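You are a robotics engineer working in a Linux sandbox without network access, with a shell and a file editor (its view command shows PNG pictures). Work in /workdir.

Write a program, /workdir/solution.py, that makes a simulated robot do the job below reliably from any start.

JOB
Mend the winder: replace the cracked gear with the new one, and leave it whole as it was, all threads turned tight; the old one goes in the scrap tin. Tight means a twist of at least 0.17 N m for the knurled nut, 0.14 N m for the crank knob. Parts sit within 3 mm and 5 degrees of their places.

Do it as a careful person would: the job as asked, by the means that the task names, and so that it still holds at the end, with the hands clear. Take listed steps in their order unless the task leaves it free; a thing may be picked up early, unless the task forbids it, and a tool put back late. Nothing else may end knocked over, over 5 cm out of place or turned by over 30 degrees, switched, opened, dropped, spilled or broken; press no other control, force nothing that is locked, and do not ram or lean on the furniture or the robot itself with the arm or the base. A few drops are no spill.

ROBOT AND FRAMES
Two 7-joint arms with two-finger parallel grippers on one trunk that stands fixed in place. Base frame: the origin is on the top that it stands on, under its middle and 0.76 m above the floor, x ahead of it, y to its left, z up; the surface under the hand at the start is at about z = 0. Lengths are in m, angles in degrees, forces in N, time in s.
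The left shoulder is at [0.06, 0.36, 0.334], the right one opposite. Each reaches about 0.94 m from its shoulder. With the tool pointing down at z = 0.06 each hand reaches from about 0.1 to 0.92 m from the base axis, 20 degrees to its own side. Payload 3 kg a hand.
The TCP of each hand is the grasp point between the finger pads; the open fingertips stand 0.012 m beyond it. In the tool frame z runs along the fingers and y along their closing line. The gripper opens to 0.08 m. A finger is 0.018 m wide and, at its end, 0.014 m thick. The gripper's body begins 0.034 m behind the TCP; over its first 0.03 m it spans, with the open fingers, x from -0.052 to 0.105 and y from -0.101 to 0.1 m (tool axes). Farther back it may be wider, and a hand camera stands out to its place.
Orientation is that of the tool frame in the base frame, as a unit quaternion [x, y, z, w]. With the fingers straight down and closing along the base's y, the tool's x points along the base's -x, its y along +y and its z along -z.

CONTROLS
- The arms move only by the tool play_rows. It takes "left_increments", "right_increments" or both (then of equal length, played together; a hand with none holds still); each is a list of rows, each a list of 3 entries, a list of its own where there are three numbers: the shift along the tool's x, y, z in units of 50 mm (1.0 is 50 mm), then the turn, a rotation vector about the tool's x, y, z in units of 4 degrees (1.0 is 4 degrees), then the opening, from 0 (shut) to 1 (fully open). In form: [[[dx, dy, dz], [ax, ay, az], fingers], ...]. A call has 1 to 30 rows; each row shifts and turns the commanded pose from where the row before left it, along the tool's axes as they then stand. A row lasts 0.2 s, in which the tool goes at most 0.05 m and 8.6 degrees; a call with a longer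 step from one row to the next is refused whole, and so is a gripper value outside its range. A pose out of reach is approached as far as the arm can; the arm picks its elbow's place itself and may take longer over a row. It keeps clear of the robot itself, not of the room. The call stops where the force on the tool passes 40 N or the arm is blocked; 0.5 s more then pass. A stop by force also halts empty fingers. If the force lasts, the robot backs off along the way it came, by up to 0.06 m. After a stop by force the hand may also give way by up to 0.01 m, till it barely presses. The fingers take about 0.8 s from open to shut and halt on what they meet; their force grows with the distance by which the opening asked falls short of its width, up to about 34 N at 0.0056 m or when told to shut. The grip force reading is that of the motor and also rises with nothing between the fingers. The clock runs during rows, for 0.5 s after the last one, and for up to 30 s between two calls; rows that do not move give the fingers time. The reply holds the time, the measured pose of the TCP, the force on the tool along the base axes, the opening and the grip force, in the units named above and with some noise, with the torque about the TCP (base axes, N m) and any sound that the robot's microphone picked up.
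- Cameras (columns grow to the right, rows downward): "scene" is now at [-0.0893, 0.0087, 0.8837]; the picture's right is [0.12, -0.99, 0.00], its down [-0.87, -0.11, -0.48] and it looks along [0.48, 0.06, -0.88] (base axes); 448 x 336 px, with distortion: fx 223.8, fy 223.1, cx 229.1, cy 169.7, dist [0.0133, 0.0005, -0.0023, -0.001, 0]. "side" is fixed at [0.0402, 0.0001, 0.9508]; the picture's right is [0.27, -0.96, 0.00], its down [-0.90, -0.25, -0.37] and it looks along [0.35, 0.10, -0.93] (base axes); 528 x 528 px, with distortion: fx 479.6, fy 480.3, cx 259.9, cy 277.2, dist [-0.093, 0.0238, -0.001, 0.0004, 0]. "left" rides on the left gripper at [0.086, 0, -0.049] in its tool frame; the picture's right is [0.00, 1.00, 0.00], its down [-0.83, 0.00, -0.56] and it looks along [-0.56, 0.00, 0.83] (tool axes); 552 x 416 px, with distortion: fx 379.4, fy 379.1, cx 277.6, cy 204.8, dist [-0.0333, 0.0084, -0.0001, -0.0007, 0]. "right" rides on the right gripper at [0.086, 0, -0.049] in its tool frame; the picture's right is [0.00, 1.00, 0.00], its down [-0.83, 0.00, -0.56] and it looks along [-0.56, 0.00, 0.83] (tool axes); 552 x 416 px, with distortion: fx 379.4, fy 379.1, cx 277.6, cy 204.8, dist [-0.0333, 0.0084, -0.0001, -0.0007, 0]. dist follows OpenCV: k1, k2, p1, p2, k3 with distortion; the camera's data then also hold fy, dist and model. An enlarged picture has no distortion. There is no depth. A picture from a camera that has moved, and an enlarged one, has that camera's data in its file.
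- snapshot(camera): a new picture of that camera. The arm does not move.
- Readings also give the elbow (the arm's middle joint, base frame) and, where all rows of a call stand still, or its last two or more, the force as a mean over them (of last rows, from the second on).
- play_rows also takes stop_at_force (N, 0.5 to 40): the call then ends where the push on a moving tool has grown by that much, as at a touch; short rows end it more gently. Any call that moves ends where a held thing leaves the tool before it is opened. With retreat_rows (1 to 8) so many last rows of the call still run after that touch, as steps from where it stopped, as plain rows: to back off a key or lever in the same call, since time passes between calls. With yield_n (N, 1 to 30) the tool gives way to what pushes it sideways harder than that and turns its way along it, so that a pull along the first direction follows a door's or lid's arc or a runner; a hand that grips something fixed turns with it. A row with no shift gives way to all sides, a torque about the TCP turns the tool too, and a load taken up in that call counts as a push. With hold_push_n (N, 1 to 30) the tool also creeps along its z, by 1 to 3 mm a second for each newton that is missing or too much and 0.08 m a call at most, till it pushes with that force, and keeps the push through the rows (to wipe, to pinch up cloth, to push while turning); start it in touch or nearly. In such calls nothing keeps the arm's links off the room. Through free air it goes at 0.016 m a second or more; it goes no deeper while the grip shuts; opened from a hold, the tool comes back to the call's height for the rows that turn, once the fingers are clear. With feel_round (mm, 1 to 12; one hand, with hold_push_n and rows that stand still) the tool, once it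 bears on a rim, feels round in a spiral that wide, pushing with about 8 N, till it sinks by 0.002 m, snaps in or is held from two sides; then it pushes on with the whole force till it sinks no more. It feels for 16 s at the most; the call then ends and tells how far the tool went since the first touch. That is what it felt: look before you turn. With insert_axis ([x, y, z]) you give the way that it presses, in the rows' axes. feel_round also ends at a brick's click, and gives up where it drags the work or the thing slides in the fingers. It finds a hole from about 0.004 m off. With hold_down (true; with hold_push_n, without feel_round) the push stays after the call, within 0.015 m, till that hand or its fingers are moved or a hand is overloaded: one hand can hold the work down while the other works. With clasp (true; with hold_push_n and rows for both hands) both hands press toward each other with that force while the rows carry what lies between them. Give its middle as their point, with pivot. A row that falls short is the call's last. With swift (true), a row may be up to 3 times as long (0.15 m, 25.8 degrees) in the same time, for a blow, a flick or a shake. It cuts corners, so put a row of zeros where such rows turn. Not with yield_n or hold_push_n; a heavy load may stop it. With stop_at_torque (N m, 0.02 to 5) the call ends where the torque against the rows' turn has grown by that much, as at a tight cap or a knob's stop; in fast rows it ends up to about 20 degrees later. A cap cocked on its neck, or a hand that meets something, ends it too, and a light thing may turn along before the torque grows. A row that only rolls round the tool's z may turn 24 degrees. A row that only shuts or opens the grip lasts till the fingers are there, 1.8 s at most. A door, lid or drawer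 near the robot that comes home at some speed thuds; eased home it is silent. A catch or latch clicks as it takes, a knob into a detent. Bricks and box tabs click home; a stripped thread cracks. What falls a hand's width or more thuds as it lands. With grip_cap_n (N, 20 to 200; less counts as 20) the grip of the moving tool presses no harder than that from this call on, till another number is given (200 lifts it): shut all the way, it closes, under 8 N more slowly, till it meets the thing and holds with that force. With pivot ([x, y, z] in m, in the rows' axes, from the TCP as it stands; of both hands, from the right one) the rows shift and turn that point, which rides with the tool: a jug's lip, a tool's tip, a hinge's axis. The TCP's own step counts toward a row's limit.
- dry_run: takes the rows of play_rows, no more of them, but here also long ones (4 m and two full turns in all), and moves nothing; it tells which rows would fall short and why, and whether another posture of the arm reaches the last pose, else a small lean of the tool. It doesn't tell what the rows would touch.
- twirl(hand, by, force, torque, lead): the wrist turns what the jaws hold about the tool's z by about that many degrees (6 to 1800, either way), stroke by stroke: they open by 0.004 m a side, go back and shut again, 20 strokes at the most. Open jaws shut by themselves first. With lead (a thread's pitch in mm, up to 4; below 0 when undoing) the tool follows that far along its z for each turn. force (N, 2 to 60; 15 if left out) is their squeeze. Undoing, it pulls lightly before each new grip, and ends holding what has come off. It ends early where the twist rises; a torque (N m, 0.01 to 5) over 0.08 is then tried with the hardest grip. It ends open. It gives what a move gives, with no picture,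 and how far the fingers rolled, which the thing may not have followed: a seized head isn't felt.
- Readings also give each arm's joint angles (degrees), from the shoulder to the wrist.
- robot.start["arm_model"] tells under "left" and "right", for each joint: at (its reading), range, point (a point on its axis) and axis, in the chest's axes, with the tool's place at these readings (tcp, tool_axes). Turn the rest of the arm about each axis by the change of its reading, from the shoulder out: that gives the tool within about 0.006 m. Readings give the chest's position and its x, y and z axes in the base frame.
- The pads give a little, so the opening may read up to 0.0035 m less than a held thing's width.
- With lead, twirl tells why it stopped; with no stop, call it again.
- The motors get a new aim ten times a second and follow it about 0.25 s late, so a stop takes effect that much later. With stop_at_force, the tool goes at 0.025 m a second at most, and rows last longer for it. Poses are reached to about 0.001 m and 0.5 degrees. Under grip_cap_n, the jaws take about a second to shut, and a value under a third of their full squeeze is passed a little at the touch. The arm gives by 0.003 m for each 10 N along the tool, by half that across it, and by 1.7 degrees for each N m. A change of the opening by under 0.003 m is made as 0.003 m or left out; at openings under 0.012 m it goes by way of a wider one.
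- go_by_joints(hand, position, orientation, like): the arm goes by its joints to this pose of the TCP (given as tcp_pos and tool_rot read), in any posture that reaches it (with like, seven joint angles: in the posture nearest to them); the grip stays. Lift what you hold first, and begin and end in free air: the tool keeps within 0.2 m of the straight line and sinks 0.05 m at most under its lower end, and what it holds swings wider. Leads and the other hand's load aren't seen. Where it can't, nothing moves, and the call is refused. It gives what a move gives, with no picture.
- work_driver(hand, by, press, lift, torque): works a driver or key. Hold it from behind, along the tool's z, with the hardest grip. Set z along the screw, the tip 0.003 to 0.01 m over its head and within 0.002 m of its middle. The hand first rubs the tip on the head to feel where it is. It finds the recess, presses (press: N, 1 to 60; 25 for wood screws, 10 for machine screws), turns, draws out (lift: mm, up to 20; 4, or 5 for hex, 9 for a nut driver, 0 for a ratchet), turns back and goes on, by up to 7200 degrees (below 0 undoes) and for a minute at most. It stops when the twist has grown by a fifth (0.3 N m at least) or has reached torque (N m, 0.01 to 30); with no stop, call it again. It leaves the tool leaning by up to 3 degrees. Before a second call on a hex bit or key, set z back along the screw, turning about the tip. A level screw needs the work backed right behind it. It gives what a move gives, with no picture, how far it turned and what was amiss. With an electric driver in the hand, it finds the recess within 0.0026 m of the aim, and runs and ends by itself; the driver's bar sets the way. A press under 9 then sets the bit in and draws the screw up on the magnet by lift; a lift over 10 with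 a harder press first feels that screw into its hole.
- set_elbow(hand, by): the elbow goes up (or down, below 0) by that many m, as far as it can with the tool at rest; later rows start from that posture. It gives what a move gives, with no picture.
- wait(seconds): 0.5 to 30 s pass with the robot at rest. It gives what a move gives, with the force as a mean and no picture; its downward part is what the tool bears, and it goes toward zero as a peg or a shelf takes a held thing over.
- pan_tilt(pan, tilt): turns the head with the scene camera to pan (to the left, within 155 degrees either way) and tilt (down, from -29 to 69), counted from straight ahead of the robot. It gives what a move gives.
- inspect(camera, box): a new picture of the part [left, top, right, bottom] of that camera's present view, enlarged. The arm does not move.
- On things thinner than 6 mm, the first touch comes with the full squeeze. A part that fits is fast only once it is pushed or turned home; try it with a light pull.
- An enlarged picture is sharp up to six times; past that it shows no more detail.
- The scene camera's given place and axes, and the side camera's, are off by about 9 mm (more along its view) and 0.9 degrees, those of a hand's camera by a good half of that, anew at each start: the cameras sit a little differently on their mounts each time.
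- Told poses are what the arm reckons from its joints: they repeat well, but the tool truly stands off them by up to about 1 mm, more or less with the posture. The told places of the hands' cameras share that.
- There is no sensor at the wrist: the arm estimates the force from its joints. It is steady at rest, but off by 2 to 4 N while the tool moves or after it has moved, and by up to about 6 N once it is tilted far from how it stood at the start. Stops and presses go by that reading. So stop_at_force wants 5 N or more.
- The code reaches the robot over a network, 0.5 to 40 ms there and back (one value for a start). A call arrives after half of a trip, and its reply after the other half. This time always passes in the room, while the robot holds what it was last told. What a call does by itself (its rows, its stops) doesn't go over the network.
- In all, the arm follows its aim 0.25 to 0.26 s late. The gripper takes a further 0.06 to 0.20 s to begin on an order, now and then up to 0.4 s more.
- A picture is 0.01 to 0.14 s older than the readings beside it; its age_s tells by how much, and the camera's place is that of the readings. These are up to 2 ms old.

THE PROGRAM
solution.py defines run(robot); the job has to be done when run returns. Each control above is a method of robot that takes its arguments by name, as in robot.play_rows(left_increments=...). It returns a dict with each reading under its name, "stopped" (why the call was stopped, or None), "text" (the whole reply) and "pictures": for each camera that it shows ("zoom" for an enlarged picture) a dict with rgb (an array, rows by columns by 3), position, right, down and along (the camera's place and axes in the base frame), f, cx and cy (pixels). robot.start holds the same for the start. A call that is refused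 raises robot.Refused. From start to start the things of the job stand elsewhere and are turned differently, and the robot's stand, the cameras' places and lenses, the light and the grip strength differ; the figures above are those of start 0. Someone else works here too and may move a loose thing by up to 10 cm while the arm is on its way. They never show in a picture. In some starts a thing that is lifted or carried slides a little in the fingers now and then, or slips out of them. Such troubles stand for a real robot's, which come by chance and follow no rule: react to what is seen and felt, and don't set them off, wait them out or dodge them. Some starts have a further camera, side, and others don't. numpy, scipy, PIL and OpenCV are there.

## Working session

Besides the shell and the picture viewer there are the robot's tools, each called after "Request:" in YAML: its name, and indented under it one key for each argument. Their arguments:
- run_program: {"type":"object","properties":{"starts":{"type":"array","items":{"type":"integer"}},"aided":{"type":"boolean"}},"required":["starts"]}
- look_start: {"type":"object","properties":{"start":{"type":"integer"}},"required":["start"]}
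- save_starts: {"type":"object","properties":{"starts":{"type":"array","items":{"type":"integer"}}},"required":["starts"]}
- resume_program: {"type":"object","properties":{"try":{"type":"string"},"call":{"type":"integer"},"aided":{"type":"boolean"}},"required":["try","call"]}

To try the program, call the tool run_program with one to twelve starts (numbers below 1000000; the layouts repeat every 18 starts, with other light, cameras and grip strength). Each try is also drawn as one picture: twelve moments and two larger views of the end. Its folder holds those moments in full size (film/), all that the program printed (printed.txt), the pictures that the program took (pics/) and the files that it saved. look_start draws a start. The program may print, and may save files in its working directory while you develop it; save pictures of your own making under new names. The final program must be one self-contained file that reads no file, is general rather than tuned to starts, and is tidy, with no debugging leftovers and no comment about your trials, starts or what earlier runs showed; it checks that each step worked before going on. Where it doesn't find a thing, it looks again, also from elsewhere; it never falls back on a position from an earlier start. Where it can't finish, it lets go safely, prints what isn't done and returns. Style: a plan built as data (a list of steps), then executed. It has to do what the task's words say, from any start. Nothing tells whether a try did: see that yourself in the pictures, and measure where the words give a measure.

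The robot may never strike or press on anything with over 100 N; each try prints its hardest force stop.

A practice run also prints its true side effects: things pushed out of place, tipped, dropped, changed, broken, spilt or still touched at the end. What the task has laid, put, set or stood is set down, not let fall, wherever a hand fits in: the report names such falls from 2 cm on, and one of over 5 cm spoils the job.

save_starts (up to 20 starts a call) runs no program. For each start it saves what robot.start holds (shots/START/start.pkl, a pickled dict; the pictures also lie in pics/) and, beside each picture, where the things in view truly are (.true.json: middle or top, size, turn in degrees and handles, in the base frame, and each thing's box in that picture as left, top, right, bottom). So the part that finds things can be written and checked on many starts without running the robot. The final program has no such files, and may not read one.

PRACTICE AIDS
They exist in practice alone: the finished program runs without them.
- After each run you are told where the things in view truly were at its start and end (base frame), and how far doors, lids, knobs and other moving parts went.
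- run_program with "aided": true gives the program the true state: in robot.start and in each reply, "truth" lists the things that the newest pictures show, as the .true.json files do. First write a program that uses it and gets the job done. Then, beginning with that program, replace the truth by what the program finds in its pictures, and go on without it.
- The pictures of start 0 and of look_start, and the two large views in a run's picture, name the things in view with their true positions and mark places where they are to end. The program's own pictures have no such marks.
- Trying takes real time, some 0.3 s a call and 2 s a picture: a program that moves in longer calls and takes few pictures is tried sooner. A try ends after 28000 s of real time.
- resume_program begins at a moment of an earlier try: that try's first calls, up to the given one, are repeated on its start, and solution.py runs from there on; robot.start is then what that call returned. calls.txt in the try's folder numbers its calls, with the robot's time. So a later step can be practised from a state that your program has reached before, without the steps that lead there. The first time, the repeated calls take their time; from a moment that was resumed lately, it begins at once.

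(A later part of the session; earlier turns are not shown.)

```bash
            if not bench.on_mat(moved(goal, (0, 0, 0)), 0.025):
                continue
            goal = self.facing(goal, yaw + yaw_of(bench.base.pose), 1)
            stance = self.stance_for(goal)
            again = np.r_[stance[:4], part.hold.tilt]
            if (relief.depth(moved(tool_at(stance), body)) < 0
                    and self.arm.reaches(*self.route(stance), stance, again, raised(again, HOVER))):
                return goal
        raise Trouble(f"there is no room for the {part.name}")

    def set_down(self, goal):
        """Carry the held part to a pose on the mat or in the tin, and leave it there."""
        part = self.held
        self.travel(self.stance_for(goal))
        self.slide()
        if self.lower(goal, 0.005, 0.003) > 0.003:
            raise Trouble(f"something lies where the {part.name} should go")
        part.mounted = False
        self.let_go(goal)
        if not self.examine(part):
            self.search(part)

    def park(self):
        self.set_down(self.free_spot(self.held))
E
cat > src/70_steps.py <<'E'


# ---------------------------------------------------------------- the steps

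PITCH = 0.001
LEFT_HAND_AWAY = np.array([0.33, 0.60, 0.39, 0, 0])
# The calibration's stances, in the winder's frame: far ones first, then near the right nut.
FAR_LOOKS = [(0, -0.10, 0.25, 0, 0), (0, -0.12, 0.25, 90, 0), (0, -0.10, 0.25, 180, 0)]
NEAR_LOOKS = [(0, -0.132, 0.12, 200, 0), (0, -0.132, 0.12, 140, 0), (0, -0.165, 0.13, 90, 22), (0, -0.132, 0.12, 70, 0),
              (0, -0.132, 0.12, 0, 0), (-0.035, -0.132, 0.12, 0, -18)]


def clear_left_hand(hand):
    arm = Arm(hand.robot, "left")
    arm.move(at_height(arm.stance, LEFT_HAND_AWAY[2])).move(LEFT_HAND_AWAY).play()


def scene_views(robot):
    yield View(robot.start["pictures"]["scene"])
    for pan in (0, 20, -20):
        robot.pan_tilt(pan=pan, tilt=60)
        yield View(robot.snapshot(camera="scene")["pictures"]["scene"])


def find_winder(hand):
    """Find the mat, and the winder on it, roughly with the head's camera."""
    bench, steps = hand.bench, np.linspace(-0.035, 0.035, 25)
    for view in scene_views(hand.robot):
        found = find_mat(view)
        if found:
            mat, bench.mat_half, island = found
            bench.set_winder(frame(z=MAT_THICKNESS) @ island)
            pose, merit = rank(view, view.edge_maps(1.0), bench.assembly(bench.base.pose), bench.base.pose,
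                               lattice(steps, steps, [0]), lattice([0, 180], [-4, -2, 0, 2, 4]).sum(1))
            if merit > 0.3:
                bench.set_winder(pose)
                bench.mat = frame(z=MAT_THICKNESS) @ mat
                return
    raise Trouble("the winder is nowhere to be seen")


def calibrate_camera(hand):
    """Calibrate the hand camera's mount, and place the winder exactly, from views all round it."""
    bench = hand.bench
    marks = [bench.things[name] for name in ("plate", "right nut", "left nut")]
    views = []
    for looks, reach in ((FAR_LOOKS, 0.02), (NEAR_LOOKS, 0.006)):
        for *point, yaw, tilt in looks:
            stance = np.r_[moved(bench.base.pose, point), yaw + yaw_of(bench.base.pose), tilt]
            if not hand.arm.reaches(*hand.route(stance)):
                continue
            hand.travel(stance)
            views.append(hand.photograph(*[moved(marks[1].pose, cloud(NUT)), 0.02] * (looks is NEAR_LOOKS)))
            if len(views) == 1:
                place_winder(bench, capture(views[0], bench.assembly(bench.base.pose), bench.base.pose, 0.045,
                                            np.arange(-5, 5.1)))
        for view in views:
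            view.clutter[1:] = bench.scene(*marks)
        hand.mount, pose, support = calibrate(views, bench.assembly(bench.base.pose, marks), bench.base.pose, reach)
        place_winder(bench, pose)
    if len(views) < 6 or support < BORNE_OUT:
        raise Trouble("the camera could not be calibrated")


def place_winder(bench, pose):
    """Take a better pose of the winder, and with it of the mat that was seen round it."""
    bench.mat = frame(*place_of(pose) - place_of(bench.base.pose)) @ bench.mat
    bench.set_winder(frame(*place_of(pose), yaw_of(pose)))


def find(hand, thing):
    hand.search(thing)


def room_to_turn(hand, part, stance):
    """The yaws between which the hand can turn a threaded part."""
    low, high = np.clip(np.array(part.thread.room) + yaw_of(hand.bench.base.pose), *YAWS)
    while high - low > 50:
        if not hand.arm.reaches(at_yaw(stance, low)):
            low += 15
        elif not hand.arm.reaches(at_yaw(stance, high)):
            high -= 15
        else:
            return low, high
    raise Trouble(f"the wrist has no room to turn the {part.name}")


def unscrew(hand, part):
    """Turn a part up its thread, stroke by stroke, until it follows a light pull; it ends in the fingers."""
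    arm, stance = hand.arm, hand.approach(part)
    seat = hand.bench.seat_of(part)[2, 3] + part.hold.height * MM
    low, high = room_to_turn(hand, part, stance)
    while stance[2] < seat + part.entry * MM:
        arm.move(at_yaw(stance, low), turn=SPIN).grip(0)
        stance = raised(stance, PITCH * (high - low) / 360)
        arm.move(at_yaw(stance, high), turn=SPIN).play(free=False, grip_cap_n=FULL_GRIP)
        if not hand.pinches(part):
            raise Trouble(f"the fingers have lost the {part.name}")
        if stance[2] > seat + 5 * PITCH:
            before = arm.height
            arm.move(raised(arm.stance, 0.0035)).rest().play(free=False)
            if arm.height - before > 0.0026:
                part.pose = frame(*stance_of(arm.tool)[:3] - UP * part.hold.height * MM)
                hand.take_hold(part)
                return
            arm.move(at_yaw(stance, high))
        arm.grip(part.hold.width * MM + 0.01)
    raise Trouble(f"the {part.name} does not come off its thread")


def remove(hand, part):
    """Take a part off the winder; it ends in the fingers."""
    if part.thread:
        unscrew(hand, part)
    else:
        hand.pick(part)
        part.turn = yaw_of(inverse(hand.bench.things[part.bearer].pose) @ part.pose)
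    hand.lift(part)
    if part.thread:
        hand.arm.move(at_yaw(hand.arm.stance, part.hold.yaw + yaw_of(hand.bench.base.pose)), turn=SPIN).play()


def take_off(hand, part):
    if part.mounted:
        remove(hand, part)
        hand.park()
    elif part.pose is None:
        hand.search(part)


def lies_in(thing, tin):
    return thing.pose is not None and within([(tin.shape, tin.pose)], moved(thing.pose, [(0, 0, 0.005)]), -0.02 * 0)[0]


def scrap(hand, gear, tin):
    if not lies_in(gear, tin):
        if not (tin.pose is not None and hand.look_closely(tin)):
            hand.search(tin)
        remove(hand, gear) if gear.mounted else hand.pick(gear)
        hand.bench.things["new gear"].turn = gear.turn
        hand.set_down(hand.facing(tin.pose @ frame(z=0.004), 90, 1))
    if not lies_in(gear, tin):
        raise Trouble("the cracked gear is not in the tin")


def is_seated(bench, part):
    shift, turn = change_between(bench.seat_of(part), part.pose)
    return part.mounted and np.linalg.norm(shift) < 0.0018 and abs(wrapped(turn[2], part.period)) < 4


def put_on(hand, part):
    """Set a part on its bearer; a threaded one is turned until its thread takes."""
    bench, arm = hand.bench, hand.arm
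    if part.mounted:
        return
    bearer, yaw = bench.things[part.bearer], part.hold.yaw + yaw_of(bench.base.pose)
    hand.travel(np.r_[moved(bench.seat_of(part), (0, 0, part.hold.height * MM + HOVER)), yaw, part.hold.tilt], 0.08)
    if not hand.examine(bearer):
        raise Trouble(f"the {bearer.name} is not to be seen")
    hand.pick(part)
    hand.lift(part)
    if abs(arm.stance[4] - part.hold.tilt) > 3:
        hand.park()
        hand.pick(part)
    goal = hand.facing(bench.seat_of(part), yaw, part.period)
    hand.travel(hand.stance_for(goal))
    shift, turn = hand.slide()
    if shift > 0.002 or turn > 3:
        raise Trouble(f"the {part.name} has slid in the fingers")
    if part.thread:
        low, high = room_to_turn(hand, part, arm.stance)
        hand.descend(raised(hand.stance_for(goal), part.entry * MM + 0.004), 0, 8)
        goal = hand.facing(goal, high, 1)
        arm.move(at_height(hand.stance_for(goal), arm.stance[2]), turn=SPIN).play()
        gap = hand.lower(goal, part.entry * MM + 0.002, part.entry * MM - 0.001)
        if gap > part.entry * MM - 0.001:
            raise Trouble(f"the {part.name} has missed its thread")
        arm.move(raised(at_yaw(arm.stance, low), -0.001 - PITCH * (high - low) / 360), turn=SPIN).play(free=False)
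        arm.grip(part.hold.width * MM + 0.01).move(at_yaw(arm.stance, yaw), turn=SPIN)
    elif hand.lower(goal, part.entry * MM + 0.002) > 0.0015:
        raise Trouble(f"the {part.name} does not go down on the {bearer.name}")
    part.mounted = True
    hand.let_go(goal)
    if not (hand.examine(part) and (part.thread or is_seated(bench, part))):
        raise Trouble(f"the {part.name} is not seen in its place")


def felt_twist(hand, part, start, end, squeeze):
    """One stroke from start to end; returns the twist that the part resists with, as it goes when let go."""
    arm = hand.arm
    arm.move(start, turn=SPIN).grip(0).move(end, turn=SPIN).rest(3).play(free=False, grip_cap_n=squeeze)
    held = arm.reading("moment")[2]
    arm.grip(part.hold.width * MM + 0.01).rest(3).play(free=False)
    return held - arm.reading("moment")[2]


def screw_home(hand, part):
    """Run a part down its thread with a light grip, then tighten it in short strokes, measuring the twist."""
    arm, stance = hand.arm, hand.approach(part)
    seat = hand.bench.seat_of(part)[2, 3] + part.hold.height * MM
    low, high = room_to_turn(hand, part, stance)

    def run_down(stance, press):
        lower = at_height(stance, max(stance[2] - PITCH * (high - low) / 360, seat))
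        arm.move(at_yaw(stance, high), turn=SPIN).grip(0).move(raised(at_yaw(lower, low), -press), turn=SPIN)
        arm.grip(part.hold.width * MM + 0.01).play(free=False, grip_cap_n=LIGHT_GRIP)
        return lower

    while stance[2] > seat:
        stance = run_down(stance, 0.0007 if stance[2] > seat + 0.002 else 0)
    stance = at_height(stance, seat)
    for count in range(20):
        start = low + 10 + count * 7 % 40
        twist = felt_twist(hand, part, at_yaw(stance, start), at_yaw(stance, start - 6), FULL_GRIP)
        if twist > part.thread.twist + 0.06:
            break
        if twist < 0.08:
            run_down(stance, 0)
    else:
        raise Trouble(f"the {part.name} does not come tight")
    back = at_yaw(stance, part.hold.yaw + yaw_of(hand.bench.base.pose))
    arm.move(back, turn=SPIN).play()
    arm.move(raised(back, HOVER)).rest().play()
    if not (hand.examine(part) and is_seated(hand.bench, part)):
        raise Trouble(f"the {part.name} is tight, but not down on its seat")
    print(f"the {part.name} holds a twist of {twist:.2f} N m")


def withdraw(hand):
    hand.travel(at_height(hand.arm.stance, 0.26), 0.08)


PLAN = [
    (find_winder,),
    (clear_left_hand,),
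    (calibrate_camera,),
    (find, "tin"),
    (find, "new gear"),
    (take_off, "cone"),
    (take_off, "knob"),
    (take_off, "crank"),
    (take_off, "right nut"),
    (take_off, "left nut"),
    (take_off, "plate"),
    (scrap, "cracked gear", "tin"),
    (put_on, "new gear"),
    (put_on, "plate"),
    (put_on, "left nut"),
    (screw_home, "left nut"),
    (put_on, "right nut"),
    (screw_home, "right nut"),
    (put_on, "crank"),
    (put_on, "knob"),
    (screw_home, "knob"),
    (put_on, "cone"),
    (withdraw,),
]
ATTEMPTS = 3


def describe(step):
    return " ".join([step[0].__name__.replace("_", " "), *step[1:2]])


def recover(hand):
    """After a trouble: leave the hand empty and clear of the work."""
    arm, part = hand.arm, hand.held
    arm.rows = []
    if part and not hand.pinches(part):
        part.mounted, part.pose, hand.held = False, arm.tool @ hand.in_hand, None
    if hand.held:
        hand.lift(part)
        hand.park()
    else:
        arm.grip(arm.reading("opening") + 0.008).move(raised(arm.stance, HOVER), GENTLE).play(stop_at_force=15)


def attempt(hand, step):
    """Carry out a step, recovering from its troubles; tells whether it got done."""
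    for count in range(ATTEMPTS):
        try:
            if count:
                recover(hand)
            step[0](hand, *[hand.bench.things[name] for name in step[1:]])
            return True
        except (Trouble, hand.robot.Refused) as trouble:
            print(f"{describe(step)}: {trouble}")
    return False


def run(robot):
    hand = Hand(robot, Bench())
    for number, step in enumerate(PLAN):
        if not attempt(hand, step):
            print("not done:", ", ".join(map(describe, PLAN[number:])))
            return
    print("the winder is mended")
E
cat > dev/hooks.py <<'E'


# ================================================================ dev hooks
import time as _time, pickle as _pickle, os as _os, sys as _sys
np.set_printoptions(suppress=True, linewidth=200, precision=2)
_T0=_time.time(); _S={'n':0,'t':0,'truth':{},'calls':0}
def _log(*a): print('[%4.0f %4.0f c%d]'%(_time.time()-_T0,_S['t'],_S['calls']),*a,flush=True)
def _show(T): return '%s y%.1f l%.1f'%(np.round(T[:3,3]*1000,1),yaw_of(T),lean_of(T))
def _st(s): return str(np.round(s*[1e3,1e3,1e3,1,1],1))
class _Robot:
    def __init__(s,r): s.r=r; s.start=r.start; s.Refused=r.Refused
    def __getattr__(s,k):
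        f=getattr(s.r,k)
        def g(**kw):
            rep=f(**kw); _S['calls']+=1; _S['t']=rep.get('time',_S['t'])
            if rep.get('truth'): _S['truth']=rep['truth']
            if k=='dry_run':
                if 'every row' not in rep['text']: _log('  dry:',rep['text'][:160].replace('\n',' '))
            elif k!='inspect':
                ks=[l[:200] for l in rep['text'].split('\n') if l and not l.startswith(('left_','right_','chest','head','time','right joints','left joints'))]
                if ks: _log('  TXT',ks)
            return rep
        return g
_play=Arm.play
def _p(self,free=True,**o):
    want=self.stance.copy(); n=len(self.rows)
    try: return _play(self,free,**o)
    finally:
        m=stance_of(self.tool); _log('  play',n,o if o else '','at',_st(m),'e',_st(m-want),'F',self.reading('contact_force'),'Mz',self.reading('moment')[2],'op',self.reading('opening'),self.reading('grip_force'))
Arm.play=_p
_refine=refine; _LAST=[]
def refine(views,shape,pose,freedom,*a):
    r=_refine(views,shape,pose,freedom,*a); _LAST.append((views[0],shape,pose,r)); del _LAST[:-3]; return r
def _save(tag,items):
    _S['n']+=1; v=items[-1][0]; name='%03d_%s'%(_S['n'],tag.replace(' ','_'))
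    im=(255*(v.rgb[:,:,::-1]/255)**0.7).astype(np.uint8).copy()
    for j,(v_,shape,_,r) in enumerate(items):
        pts,_w=v_.edges(shape,r[0],500)
        for p in v.pixels(moved(r[0],pts)): cv2.circle(im,(int(p[0]*8),int(p[1]*8)),6,(0,255,0) if j==len(items)-1 else (255,0,255),-1,cv2.LINE_AA,3)
    cv2.putText(im,name+' '+' '.join('%.2f'%i[3][1] for i in items),(3,16),0,0.55,(0,255,255),1); cv2.imwrite(name+'.jpg',im)
    _pickle.dump(dict(rgb=v.rgb.astype(np.uint8),focal=v.focal,centre=v.centre,lens=v.lens,told=v.told,tool=v.tool,pose=v.pose,fits=[(i[2],i[3]) for i in items],truth=_S['truth'],state=_state(_S['hand'])),open(name+'.pkl','wb'))
    return name
def _true(thing):
    key={'right nut':'knurled nut','left nut':'knurled nut','knob':'crank knob','plate':'bridge plate','cone':'winding cone','tin':'scrap tin'}.get(thing.name,thing.name)
    c=[t for t in _S['truth'] if t['name']==key]
    if not c or thing.pose is None: return ''
    t=min(c,key=lambda t:np.linalg.norm(np.array(t.get('centre',t.get('top')))[:2]-thing.pose[:2,3]))
    return 'TRUE %s y%s t%s %s'%(t.get('centre',t.get('top')),t.get('yaw'),t.get('tilt'),t.get('foot_top_z'))
_ex=Hand.examine
def _e(self,thing,*a,**k):
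    del _LAST[:]; before=thing.pose; b0=self.bench.base.pose; t=_time.time(); ok=_ex(self,thing,*a,**k)
    name=_save(thing.name,list(_LAST)[-2:]); d=inverse(before)@thing.pose
    _log(name,'OK' if ok else 'NOT SEEN','sup',[round(float(i[3][1]),2) for i in _LAST],_show(thing.pose),'d',_show(d),'base d',_show(inverse(b0)@self.bench.base.pose)[:-5],_true(thing),'%.1fs'%(_time.time()-t))
    return ok
Hand.examine=_e
_ga=Hand.gauge
def _g(self,part,guess,*a,**k):
    del _LAST[:]; r=_ga(self,part,guess,*a,**k); name=_save('hand '+part.name,list(_LAST)[-1:]); s,t=change_between(guess,r[0])
    _log(name,'sup %.2f'%r[1],'shift',s*1e3,'turn',t,_true(part)); return r
Hand.gauge=_g
_scan=scan
def scan(view,thing,*a):
    t=_time.time(); r=_scan(view,thing,*a); name=_save('scan '+thing.name,[(view,thing.shape,f[0],f) for f in r[2::-1]]) if r else ''
    _log(name,[(_show(p)[:-5],round(float(s),2)) for p,s in r],'%.1fs'%(_time.time()-t)); return r
_cal=calibrate
def calibrate(views,shape,pose,reach):
    t=_time.time(); r=_cal(views,shape,pose,reach); _log('calib',len(views),r[0]*[1e3,1e3,1e3,1,1,1],_show(r[1]),'sup %.2f'%r[2],'%.1fs'%(_time.time()-t))
    if len(views)>4:
        for v in views:
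            f=_refine([v],shape,r[1],np.array([.02,.02,.0001,.02,.02,.5])); _log('   ',_save('cal',[(v,shape,r[1],(r[1],f[1]))]),_show(inverse(r[1])@f[0]),'%.2f'%f[1])
    return r
_ft=felt_twist
def felt_twist(*a):
    r=_ft(*a); _log('TWIST %.2f'%r); return r
def _state(hand):
    b=hand.bench
    return dict(things={n:{k:v for k,v in vars(t).items() if k in('pose','mounted','turn')} for n,t in b.things.items()},mat=b.mat,mat_half=b.mat_half,mount=hand.mount,held=hand.held.name if hand.held else None,in_hand=hand.in_hand,as_seen=hand.as_seen,stance=hand.arm.stance,aim=hand.arm.aim,opening=hand.arm.opening,calls=_S['calls'])
_attempt=attempt
def attempt(hand,step):
    _S['hand']=hand; k=PLAN.index(step)
    _pickle.dump(dict(_state(hand),camera=hand.camera),open('state_%02d.pkl'%k,'wb')) if False else _pickle.dump(dict(_state(hand),camera=vars(hand.camera)),open('state_%02d.pkl'%k,'wb'))
    _log('=== STEP',k,describe(step)); return _attempt(hand,step)
_run=run
def run(robot):
    robot=_Robot(robot)
    if RESUME:
        s=_pickle.load(open(RESUME,'rb')); k=int(RESUME[-6:-4]); _S['calls']=s['calls']
        cam=View.__new__(View); vars(cam).update(s['camera']); hand=Hand.__new__(Hand)
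        hand.robot,hand.bench,hand.arm,hand.camera=robot,Bench(),Arm(robot,'right'),cam
        hand.mount,hand.held,hand.in_hand,hand.as_seen=s['mount'],None,None,None
        for n,d in s['things'].items(): vars(hand.bench.things[n]).update(d)
        hand.bench.mat,hand.bench.mat_half=s['mat'],s['mat_half']; hand.arm.opening=s['opening']
        for step in PLAN[k:STOP]:
            if not attempt(hand,step): break
        return
    del PLAN[STOP:]
    _run(robot)
E
cat > dev/build.sh <<'E'
#!/bin/bash
# build.sh [stop-step] [resume-state]   (no args: dev build of the whole plan; "final": no hooks)
cd /workdir
cat src/[1-9]*.py > solution.py
if [ "$1" != final ]; then cat dev/hooks.py >> solution.py; echo "STOP=${1:-99}; RESUME='${2:-}'" >> solution.py; fi
python3 -c "import ast;ast.parse(open('solution.py').read())" && wc -l solution.py
E
chmod +x dev/build.sh; dev/build.sh 6; python3 -m pyflakes solution.py 2>&1 | head
```

```text
1422 solution.py
python3.13: No module named pyflakes
```

```bash
cd /workdir; wc -l src/*
```

```text
  247 src/10_geometry.py
  106 src/20_shapes.py
  251 src/30_vision.py
  111 src/40_arm.py
   49 src/50_bench.py
  263 src/60_hand.py
  297 src/70_steps.py
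 1324 total
```

Request:
run_program:
  starts: [0,7]
  aided: true

```text
start 0: the program ran to its end; ended at 82 s after 52 calls; force stops 0; side effects: none; picture: runs/016_start0/film.png
truly, at the start (base frame, m): large gear middle [0.355, 0.13, 0.047], turned -90.0 degrees; new gear middle [0.295, -0.07, 0.018], turned -90.0 degrees; bridge plate middle [0.355, 0.18, 0.051], turned -90.0 degrees; crank middle [0.355, 0.105, 0.081], turned -90.0 degrees; winding cone middle [0.355, 0.244, 0.105], turned -90.0 degrees; knurled nut middle [0.355, 0.312, 0.062], turned -90.0 degrees; knurled nut middle [0.355, 0.048, 0.062], turned -90.0 degrees; crank knob middle [0.355, 0.13, 0.08], turned -90.0 degrees; cracked gear middle [0.355, 0.201, 0.034], turned -90.0 degrees; scrap tin top [0.445, -0.095, 0.012], turned -90.0 degrees; clip jaw middle [0.838, 0.113, 0.346], turned to 1.9 degrees (shut -18.0, open 28.0); steel clip middle [0.847, 0.123, 0.338], turned -92.0 degrees; bottle cap middle [0.659, 0.555, 0.185], turned -78.0 degrees; winder leaflet middle [0.659, 0.078, 0.133], turned -90.0 degrees; phone charger middle [0.81, -0.154, 0.126], turned -90.0 degrees; aerial cable end middle [0.831, 0.217, 0.363]
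truly, at the end (base frame, m): large gear middle [0.355, 0.13, 0.047], turned -90.0 degrees; small gear middle [0.355, 0.244, 0.047], turned -90.0 degrees; new gear middle [0.295, -0.07, 0.018], turned -90.0 degrees; bridge plate middle [0.355, 0.18, 0.051], turned -90.0 degrees; crank middle [0.355, 0.105, 0.081], turned -90.0 degrees; winding cone middle [0.486, 0.269, 0.056], turned -90.0 degrees; knurled nut middle [0.355, 0.312, 0.062], turned -90.0 degrees; knurled nut middle [0.355, 0.048, 0.062], turned -90.0 degrees; crank knob middle [0.355, 0.13, 0.08], turned -90.0 degrees; cracked gear middle [0.355, 0.201, 0.034], turned -90.0 degrees; scrap tin top [0.445, -0.095, 0.012], turned -90.0 degrees; sewing thread middle [0.58, 0.272, 0.002]; threaded needle middle [0.599, 0.298, 0.001], turned -63.0 degrees; work board middle [0.375, 0.18, 0.004], turned -90.0 degrees; winder base middle [0.355, 0.18, 0.068], turned -90.0 degrees; winder leaflet middle [0.659, 0.078, 0.133], turned -90.0 degrees
truly, parts that move: clip jaw turns from -18 (shut) to 28 (open) degrees: 1.9 at the start, 1.9 to 1.9 on the way, 1.9 at the end
 0.2  0.1 -0.  -0.1] F [-0.2 -0.3  1. ] Mz 0.0 op 0.08 0.1
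[  66   52 c37] 012_scan_new_gear [('[295.2 -70.7   8.4] y-0.2', 0.91), ('[295.2 -70.7   8.4] y-0.2', 0.91), ('[304.4 -93.1   8.2] y2.3', 0.57), ('[286.4 -92.9   8.3] y-3.7', 0.57), ('[238.3 118.4   8.2] y-8.2', 0.55)] 5.2s
[  73   60 c39]   play 15  at [294.6 -70.7  89.2   0.    0.1] e [-0.6 -0.   0.3  0.   0.1] F [-0.5  1.5  2.7] Mz 0.13 op 0.08 0.0
[  74   60 c40] 013_new_gear OK sup [0.95] [294.7 -70.7   8.5] y-0.2 l0.0 d [-0.5 -0.   0.1] y-0.0 l0.0 base d [-0.  0.  0.] y0.0 TRUE [0.295, -0.07, 0.018] y-90.0 t0 [0.008, 0.029] 1.2s
[  74   60 c40] === STEP 5 take off cone
[  78   66 c41]   play 19  at [354.7 242.1 187.    0.1  -0. ] e [-0.6 -1.  -0.9  0.3 -0. ] F [-0.5 -0.5  1.4] Mz 0.12 op 0.047 0.0
[  79   66 c42] 014_cone OK sup [0.81, 0.96] [354.8 243.3  57.5] y-0.3 l0.0 d [-0.5  0.1  0.5] y-0.1 l0.0 base d [-0.6  0.1  0.2] y-0.1 TRUE [0.355, 0.244, 0.105] y-90.0 t0 [0.057, 0.152] 1.6s
[  83   70 c43]   play 16 {'stop_at_force': 8} at [353.6 243.5 128.8  -0.5   0. ] e [-1.2  0.3  0.3 -0.2  0. ] F [ 0.  -0.1  1.3] Mz 0.11 op 0.047 0.1
[  87   72 c44]   play 1 {'grip_cap_n': 200} at [354.  242.7 128.   -0.5   0. ] e [-0.8 -0.5 -0.5 -0.2  0. ] F [-0.3  0.1  2.2] Mz -0.03 op 0.0354 33.7
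[  88   72 c45] 015_hand_cone sup 1.00 shift [-0.14 -0.67  0.89] turn [ 0.33 -0.03 -0.  ] TRUE [0.355, 0.243, 0.105] y-90.0 t0 [0.057, 0.152]
[  93   73 c46]   play 4 {'stop_at_force': 15} at [354.7 242.4 144.3  -0.5   0. ] e [-0.1 -0.8 -0.2 -0.2  0. ] F [-0.5  0.   0.2] Mz 0.06 op 0.0354 33.8
[  96   75 c48]   play 8  at [483.4 268.3 151.1  -0.3   0.1] e [-0.7 -0.2 -0.7  0.1  0.1] F [0.3 1.2 1.7] Mz -0.07 op 0.0354 33.8
[  97   75 c49] 016_hand_cone sup 0.99 shift [0.04 0.06 0.24] turn [ 0.05  0.16 -0.  ] TRUE [0.485, 0.268, 0.128] y-90.0 t0 [0.08, 0.175]
[ 105   80 c50]   TXT ["stopped in row 20 (right hand): the force on the tool changed by as much as was asked; the commanded pose now lies on the row's line, as far along as the tool got"]
[ 105   80 c50]   play 20 {'stop_at_force': 6} at [484.6 269.5  78.8  -0.3   0.1] e [0.5 1.  3.9 0.1 0.1] F [-1.1  1.1  2.5] Mz 0.05 op 0.0354 33.9
[ 108   82 c51]   play 5  at [483.9 268.8 139.   -0.3   0.1] e [-0.7 -0.7  0.2  0.   0. ] F [-0.4  0.4  1.9] Mz -0.04 op 0.0476 0.1
[ 109   82 c52] 017_cone OK sup [0.93] [485.7 268.6   8.8] y-0.3 l0.0 d [ 0.8 -0.1  0.5] y0.0 l0.0 base d [0. 0. 0.] y0.0 TRUE [0.486, 0.269, 0.056] y-90.0 t0 [0.008, 0.103] 0.9s
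the winder is mended

start 7: the program ran to its end; ended at 90 s after 54 calls; force stops 0; side effects: none; picture: runs/016_start7/film.png
truly, at the start (base frame, m): large gear middle [0.305, 0.08, 0.047], turned -90.0 degrees; new gear middle [0.168, -0.124, 0.018], turned 7.0 degrees; bridge plate middle [0.305, 0.13, 0.051], turned -90.0 degrees; crank middle [0.305, 0.055, 0.081], turned -90.0 degrees; winding cone middle [0.305, 0.194, 0.105], turned -90.0 degrees; knurled nut middle [0.305, 0.262, 0.062], turned -90.0 degrees; knurled nut middle [0.305, -0.002, 0.062], turned -90.0 degrees; crank knob middle [0.305, 0.08, 0.08], turned -90.0 degrees; cracked gear middle [0.305, 0.151, 0.034], turned -90.0 degrees; scrap tin top [0.395, -0.145, 0.012], turned -90.0 degrees; bottle cap middle [0.609, 0.505, 0.185], turned -78.0 degrees; string loop middle [0.798, -0.067, 0.439]; adapter plug middle [0.777, -0.225, 0.279], turned -90.0 degrees; butterfly ornament middle [0.795, 0.353, 0.295], turned -90.0 degrees; adapter cord middle [0.779, -0.221, 0.23]; clip jaw middle [0.788, 0.063, 0.346], turned to 1.9 degrees (shut -18.0, open 28.0)
truly, at the end (base frame, m): large gear middle [0.305, 0.08, 0.047], turned -90.0 degrees; new gear middle [0.168, -0.124, 0.018], turned 7.0 degrees; bridge plate middle [0.305, 0.13, 0.051], turned -90.0 degrees; crank middle [0.305, 0.055, 0.081], turned -90.0 degrees; winding cone middle [0.436, 0.22, 0.056], turned -90.0 degrees; knurled nut middle [0.305, 0.262, 0.062], turned -90.0 degrees; knurled nut middle [0.305, -0.002, 0.062], turned -90.0 degrees; crank knob middle [0.305, 0.08, 0.08], turned -90.0 degrees; cracked gear middle [0.305, 0.151, 0.034], turned -90.0 degrees; scrap tin top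 [0.395, -0.145, 0.012], turned -90.0 degrees; work board middle [0.325, 0.13, 0.004], turned -90.0 degrees; winder base middle [0.305, 0.13, 0.068], turned -90.0 degrees; winder leaflet middle [0.612, 0.1, 0.133], turned -88.0 degrees; crumpled tissue middle [0.568, 0.421, 0.008], its own corners [[0.56, 0.445, 0.0], [0.55, 0.409, 0.0], [0.575, 0.401, 0.0], [0.591, 0.437, 0.0]], 56% lying open; sewing thread middle [0.694, 0.336, 0.021]; bottle cap middle [0.609, 0.505, 0.185], turned -78.0 degrees
truly, parts that move: clip jaw turns from -18 (shut) to 28 (open) degrees: 1.9 at the start, 1.9 to 1.9 on the way, 1.9 at the end; adapter switch slides from 0 (shut) to 2 (open) mm: -0 at the start, -0 to -0 on the way, -0 at the end
.2 0.1] y0.1 l0.0 base d [ 0. -0.  0.] y-0.0 TRUE [0.168, -0.124, 0.018] y7.0 t0 [0.008, 0.029] 1.4s
[  79   63 c40] === STEP 5 take off cone
[  82   67 c41]   TXT ["right hand out of reach, approached as far as the arm can: row 9 (row 9: the arm would meet the robot's body; short by 0.009 m and 0.0 degrees)"]
[  82   67 c41]   play 20  at [209.7 -24.8 174.7  -0.1   0.1] e [ -95.5 -219.2  -13.3   -0.1    0.1] F [ 0.3  0.3 -1.1] Mz 0.14 op 0.047 0.1
take off cone: the arm fell short
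[  85   70 c42]   play 13 {'stop_at_force': 15} at [209.3 -25.2 235.1  -0.1   0.1] e [-0.4 -0.4  0.4  0.   0. ] F [ 0.7  1.3 -2.7] Mz -0.02 op 0.0549 0.1
[  87   73 c43]   play 13  at [304.9 194.5 189.2  -0.    0.1] e [-0.3  0.2  1.2 -0.   0.1] F [ 1.2 -0.7 -0.9] Mz 0.16 op 0.047 0.1
[  89   73 c44] 014_cone OK sup [0.82, 0.95] [305.6 194.5  57.4] y-0.0 l0.0 d [0.4 0.1 0.5] y-0.0 l0.0 base d [0.3 0.1 0.1] y-0.0 TRUE [0.305, 0.194, 0.105] y-90.0 t0 [0.057, 0.152] 1.7s
[  92   78 c45]   play 16 {'stop_at_force': 8} at [306.  194.2 129.2  -0.    0.1] e [ 0.4 -0.2  0.8  0.   0.1] F [ 1.2  1.1 -0.3] Mz 0.09 op 0.047 0.0
[  96   79 c46]   play 1 {'grip_cap_n': 200} at [306.1 194.2 129.2  -0.    0.1] e [ 0.5 -0.2  0.8  0.   0.1] F [ 1.   1.3 -0.3] Mz 0.08 op 0.0353 45.0
[  97   79 c47] 015_hand_cone sup 0.99 shift [-0.26 -0.14  0.97] turn [-0.18  0.07 -0.  ] TRUE [0.305, 0.194, 0.105] y-90.0 t0 [0.057, 0.152]
[ 100   81 c48]   play 4 {'stop_at_force': 15} at [305.8 193.9 145.6   0.   -0. ] e [ 0.2 -0.5  1.2  0.  -0. ] F [ 1.3  0.9 -3.3] Mz -0.06 op 0.0353 45.1
[ 103   83 c50]   play 8  at [436.7 220.3 153.2  -0.1  -0. ] e [ 0.6  0.1  0.2 -0.1 -0.1] F [ 0.5  0.7 -2.1] Mz 0.09 op 0.0353 45.5
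[ 104   83 c51] 016_hand_cone sup 0.99 shift [-0.    0.   -0.06] turn [-0.02  0.17 -0.  ] TRUE [0.436, 0.22, 0.129] y-90.0 t1 [0.081, 0.177]
[ 111   88 c52]   TXT ["stopped in row 20 (right hand): the force on the tool changed by as much as was asked; the commanded pose now lies on the row's line, as far along as the tool got"]
[ 111   88 c52]   play 20 {'stop_at_force': 6} at [436.6 220.9  80.6   0.    0.1] e [ 0.5  0.7  4.5  0.  -0. ] F [ 0.  -0.5 -0.6] Mz 0.06 op 0.0353 45.1
[ 114   90 c53]   play 5  at [436.4 219.6 140.1  -0.    0.1] e [-0.2 -1.2 -0.5 -0.   0. ] F [ 0.9  1.  -2.4] Mz 0.01 op 0.0473 0.0
[ 115   90 c54] 017_cone OK sup [0.91] [436.5 220.8   9.1] y-0.0 l0.0 d [0.9 0.4 0.7] y-0.0 l0.0 base d [0. 0. 0.] y0.0 TRUE [0.436, 0.22, 0.056] y-90.0 t0 [0.008, 0.103] 1.2s
the winder is mended
```

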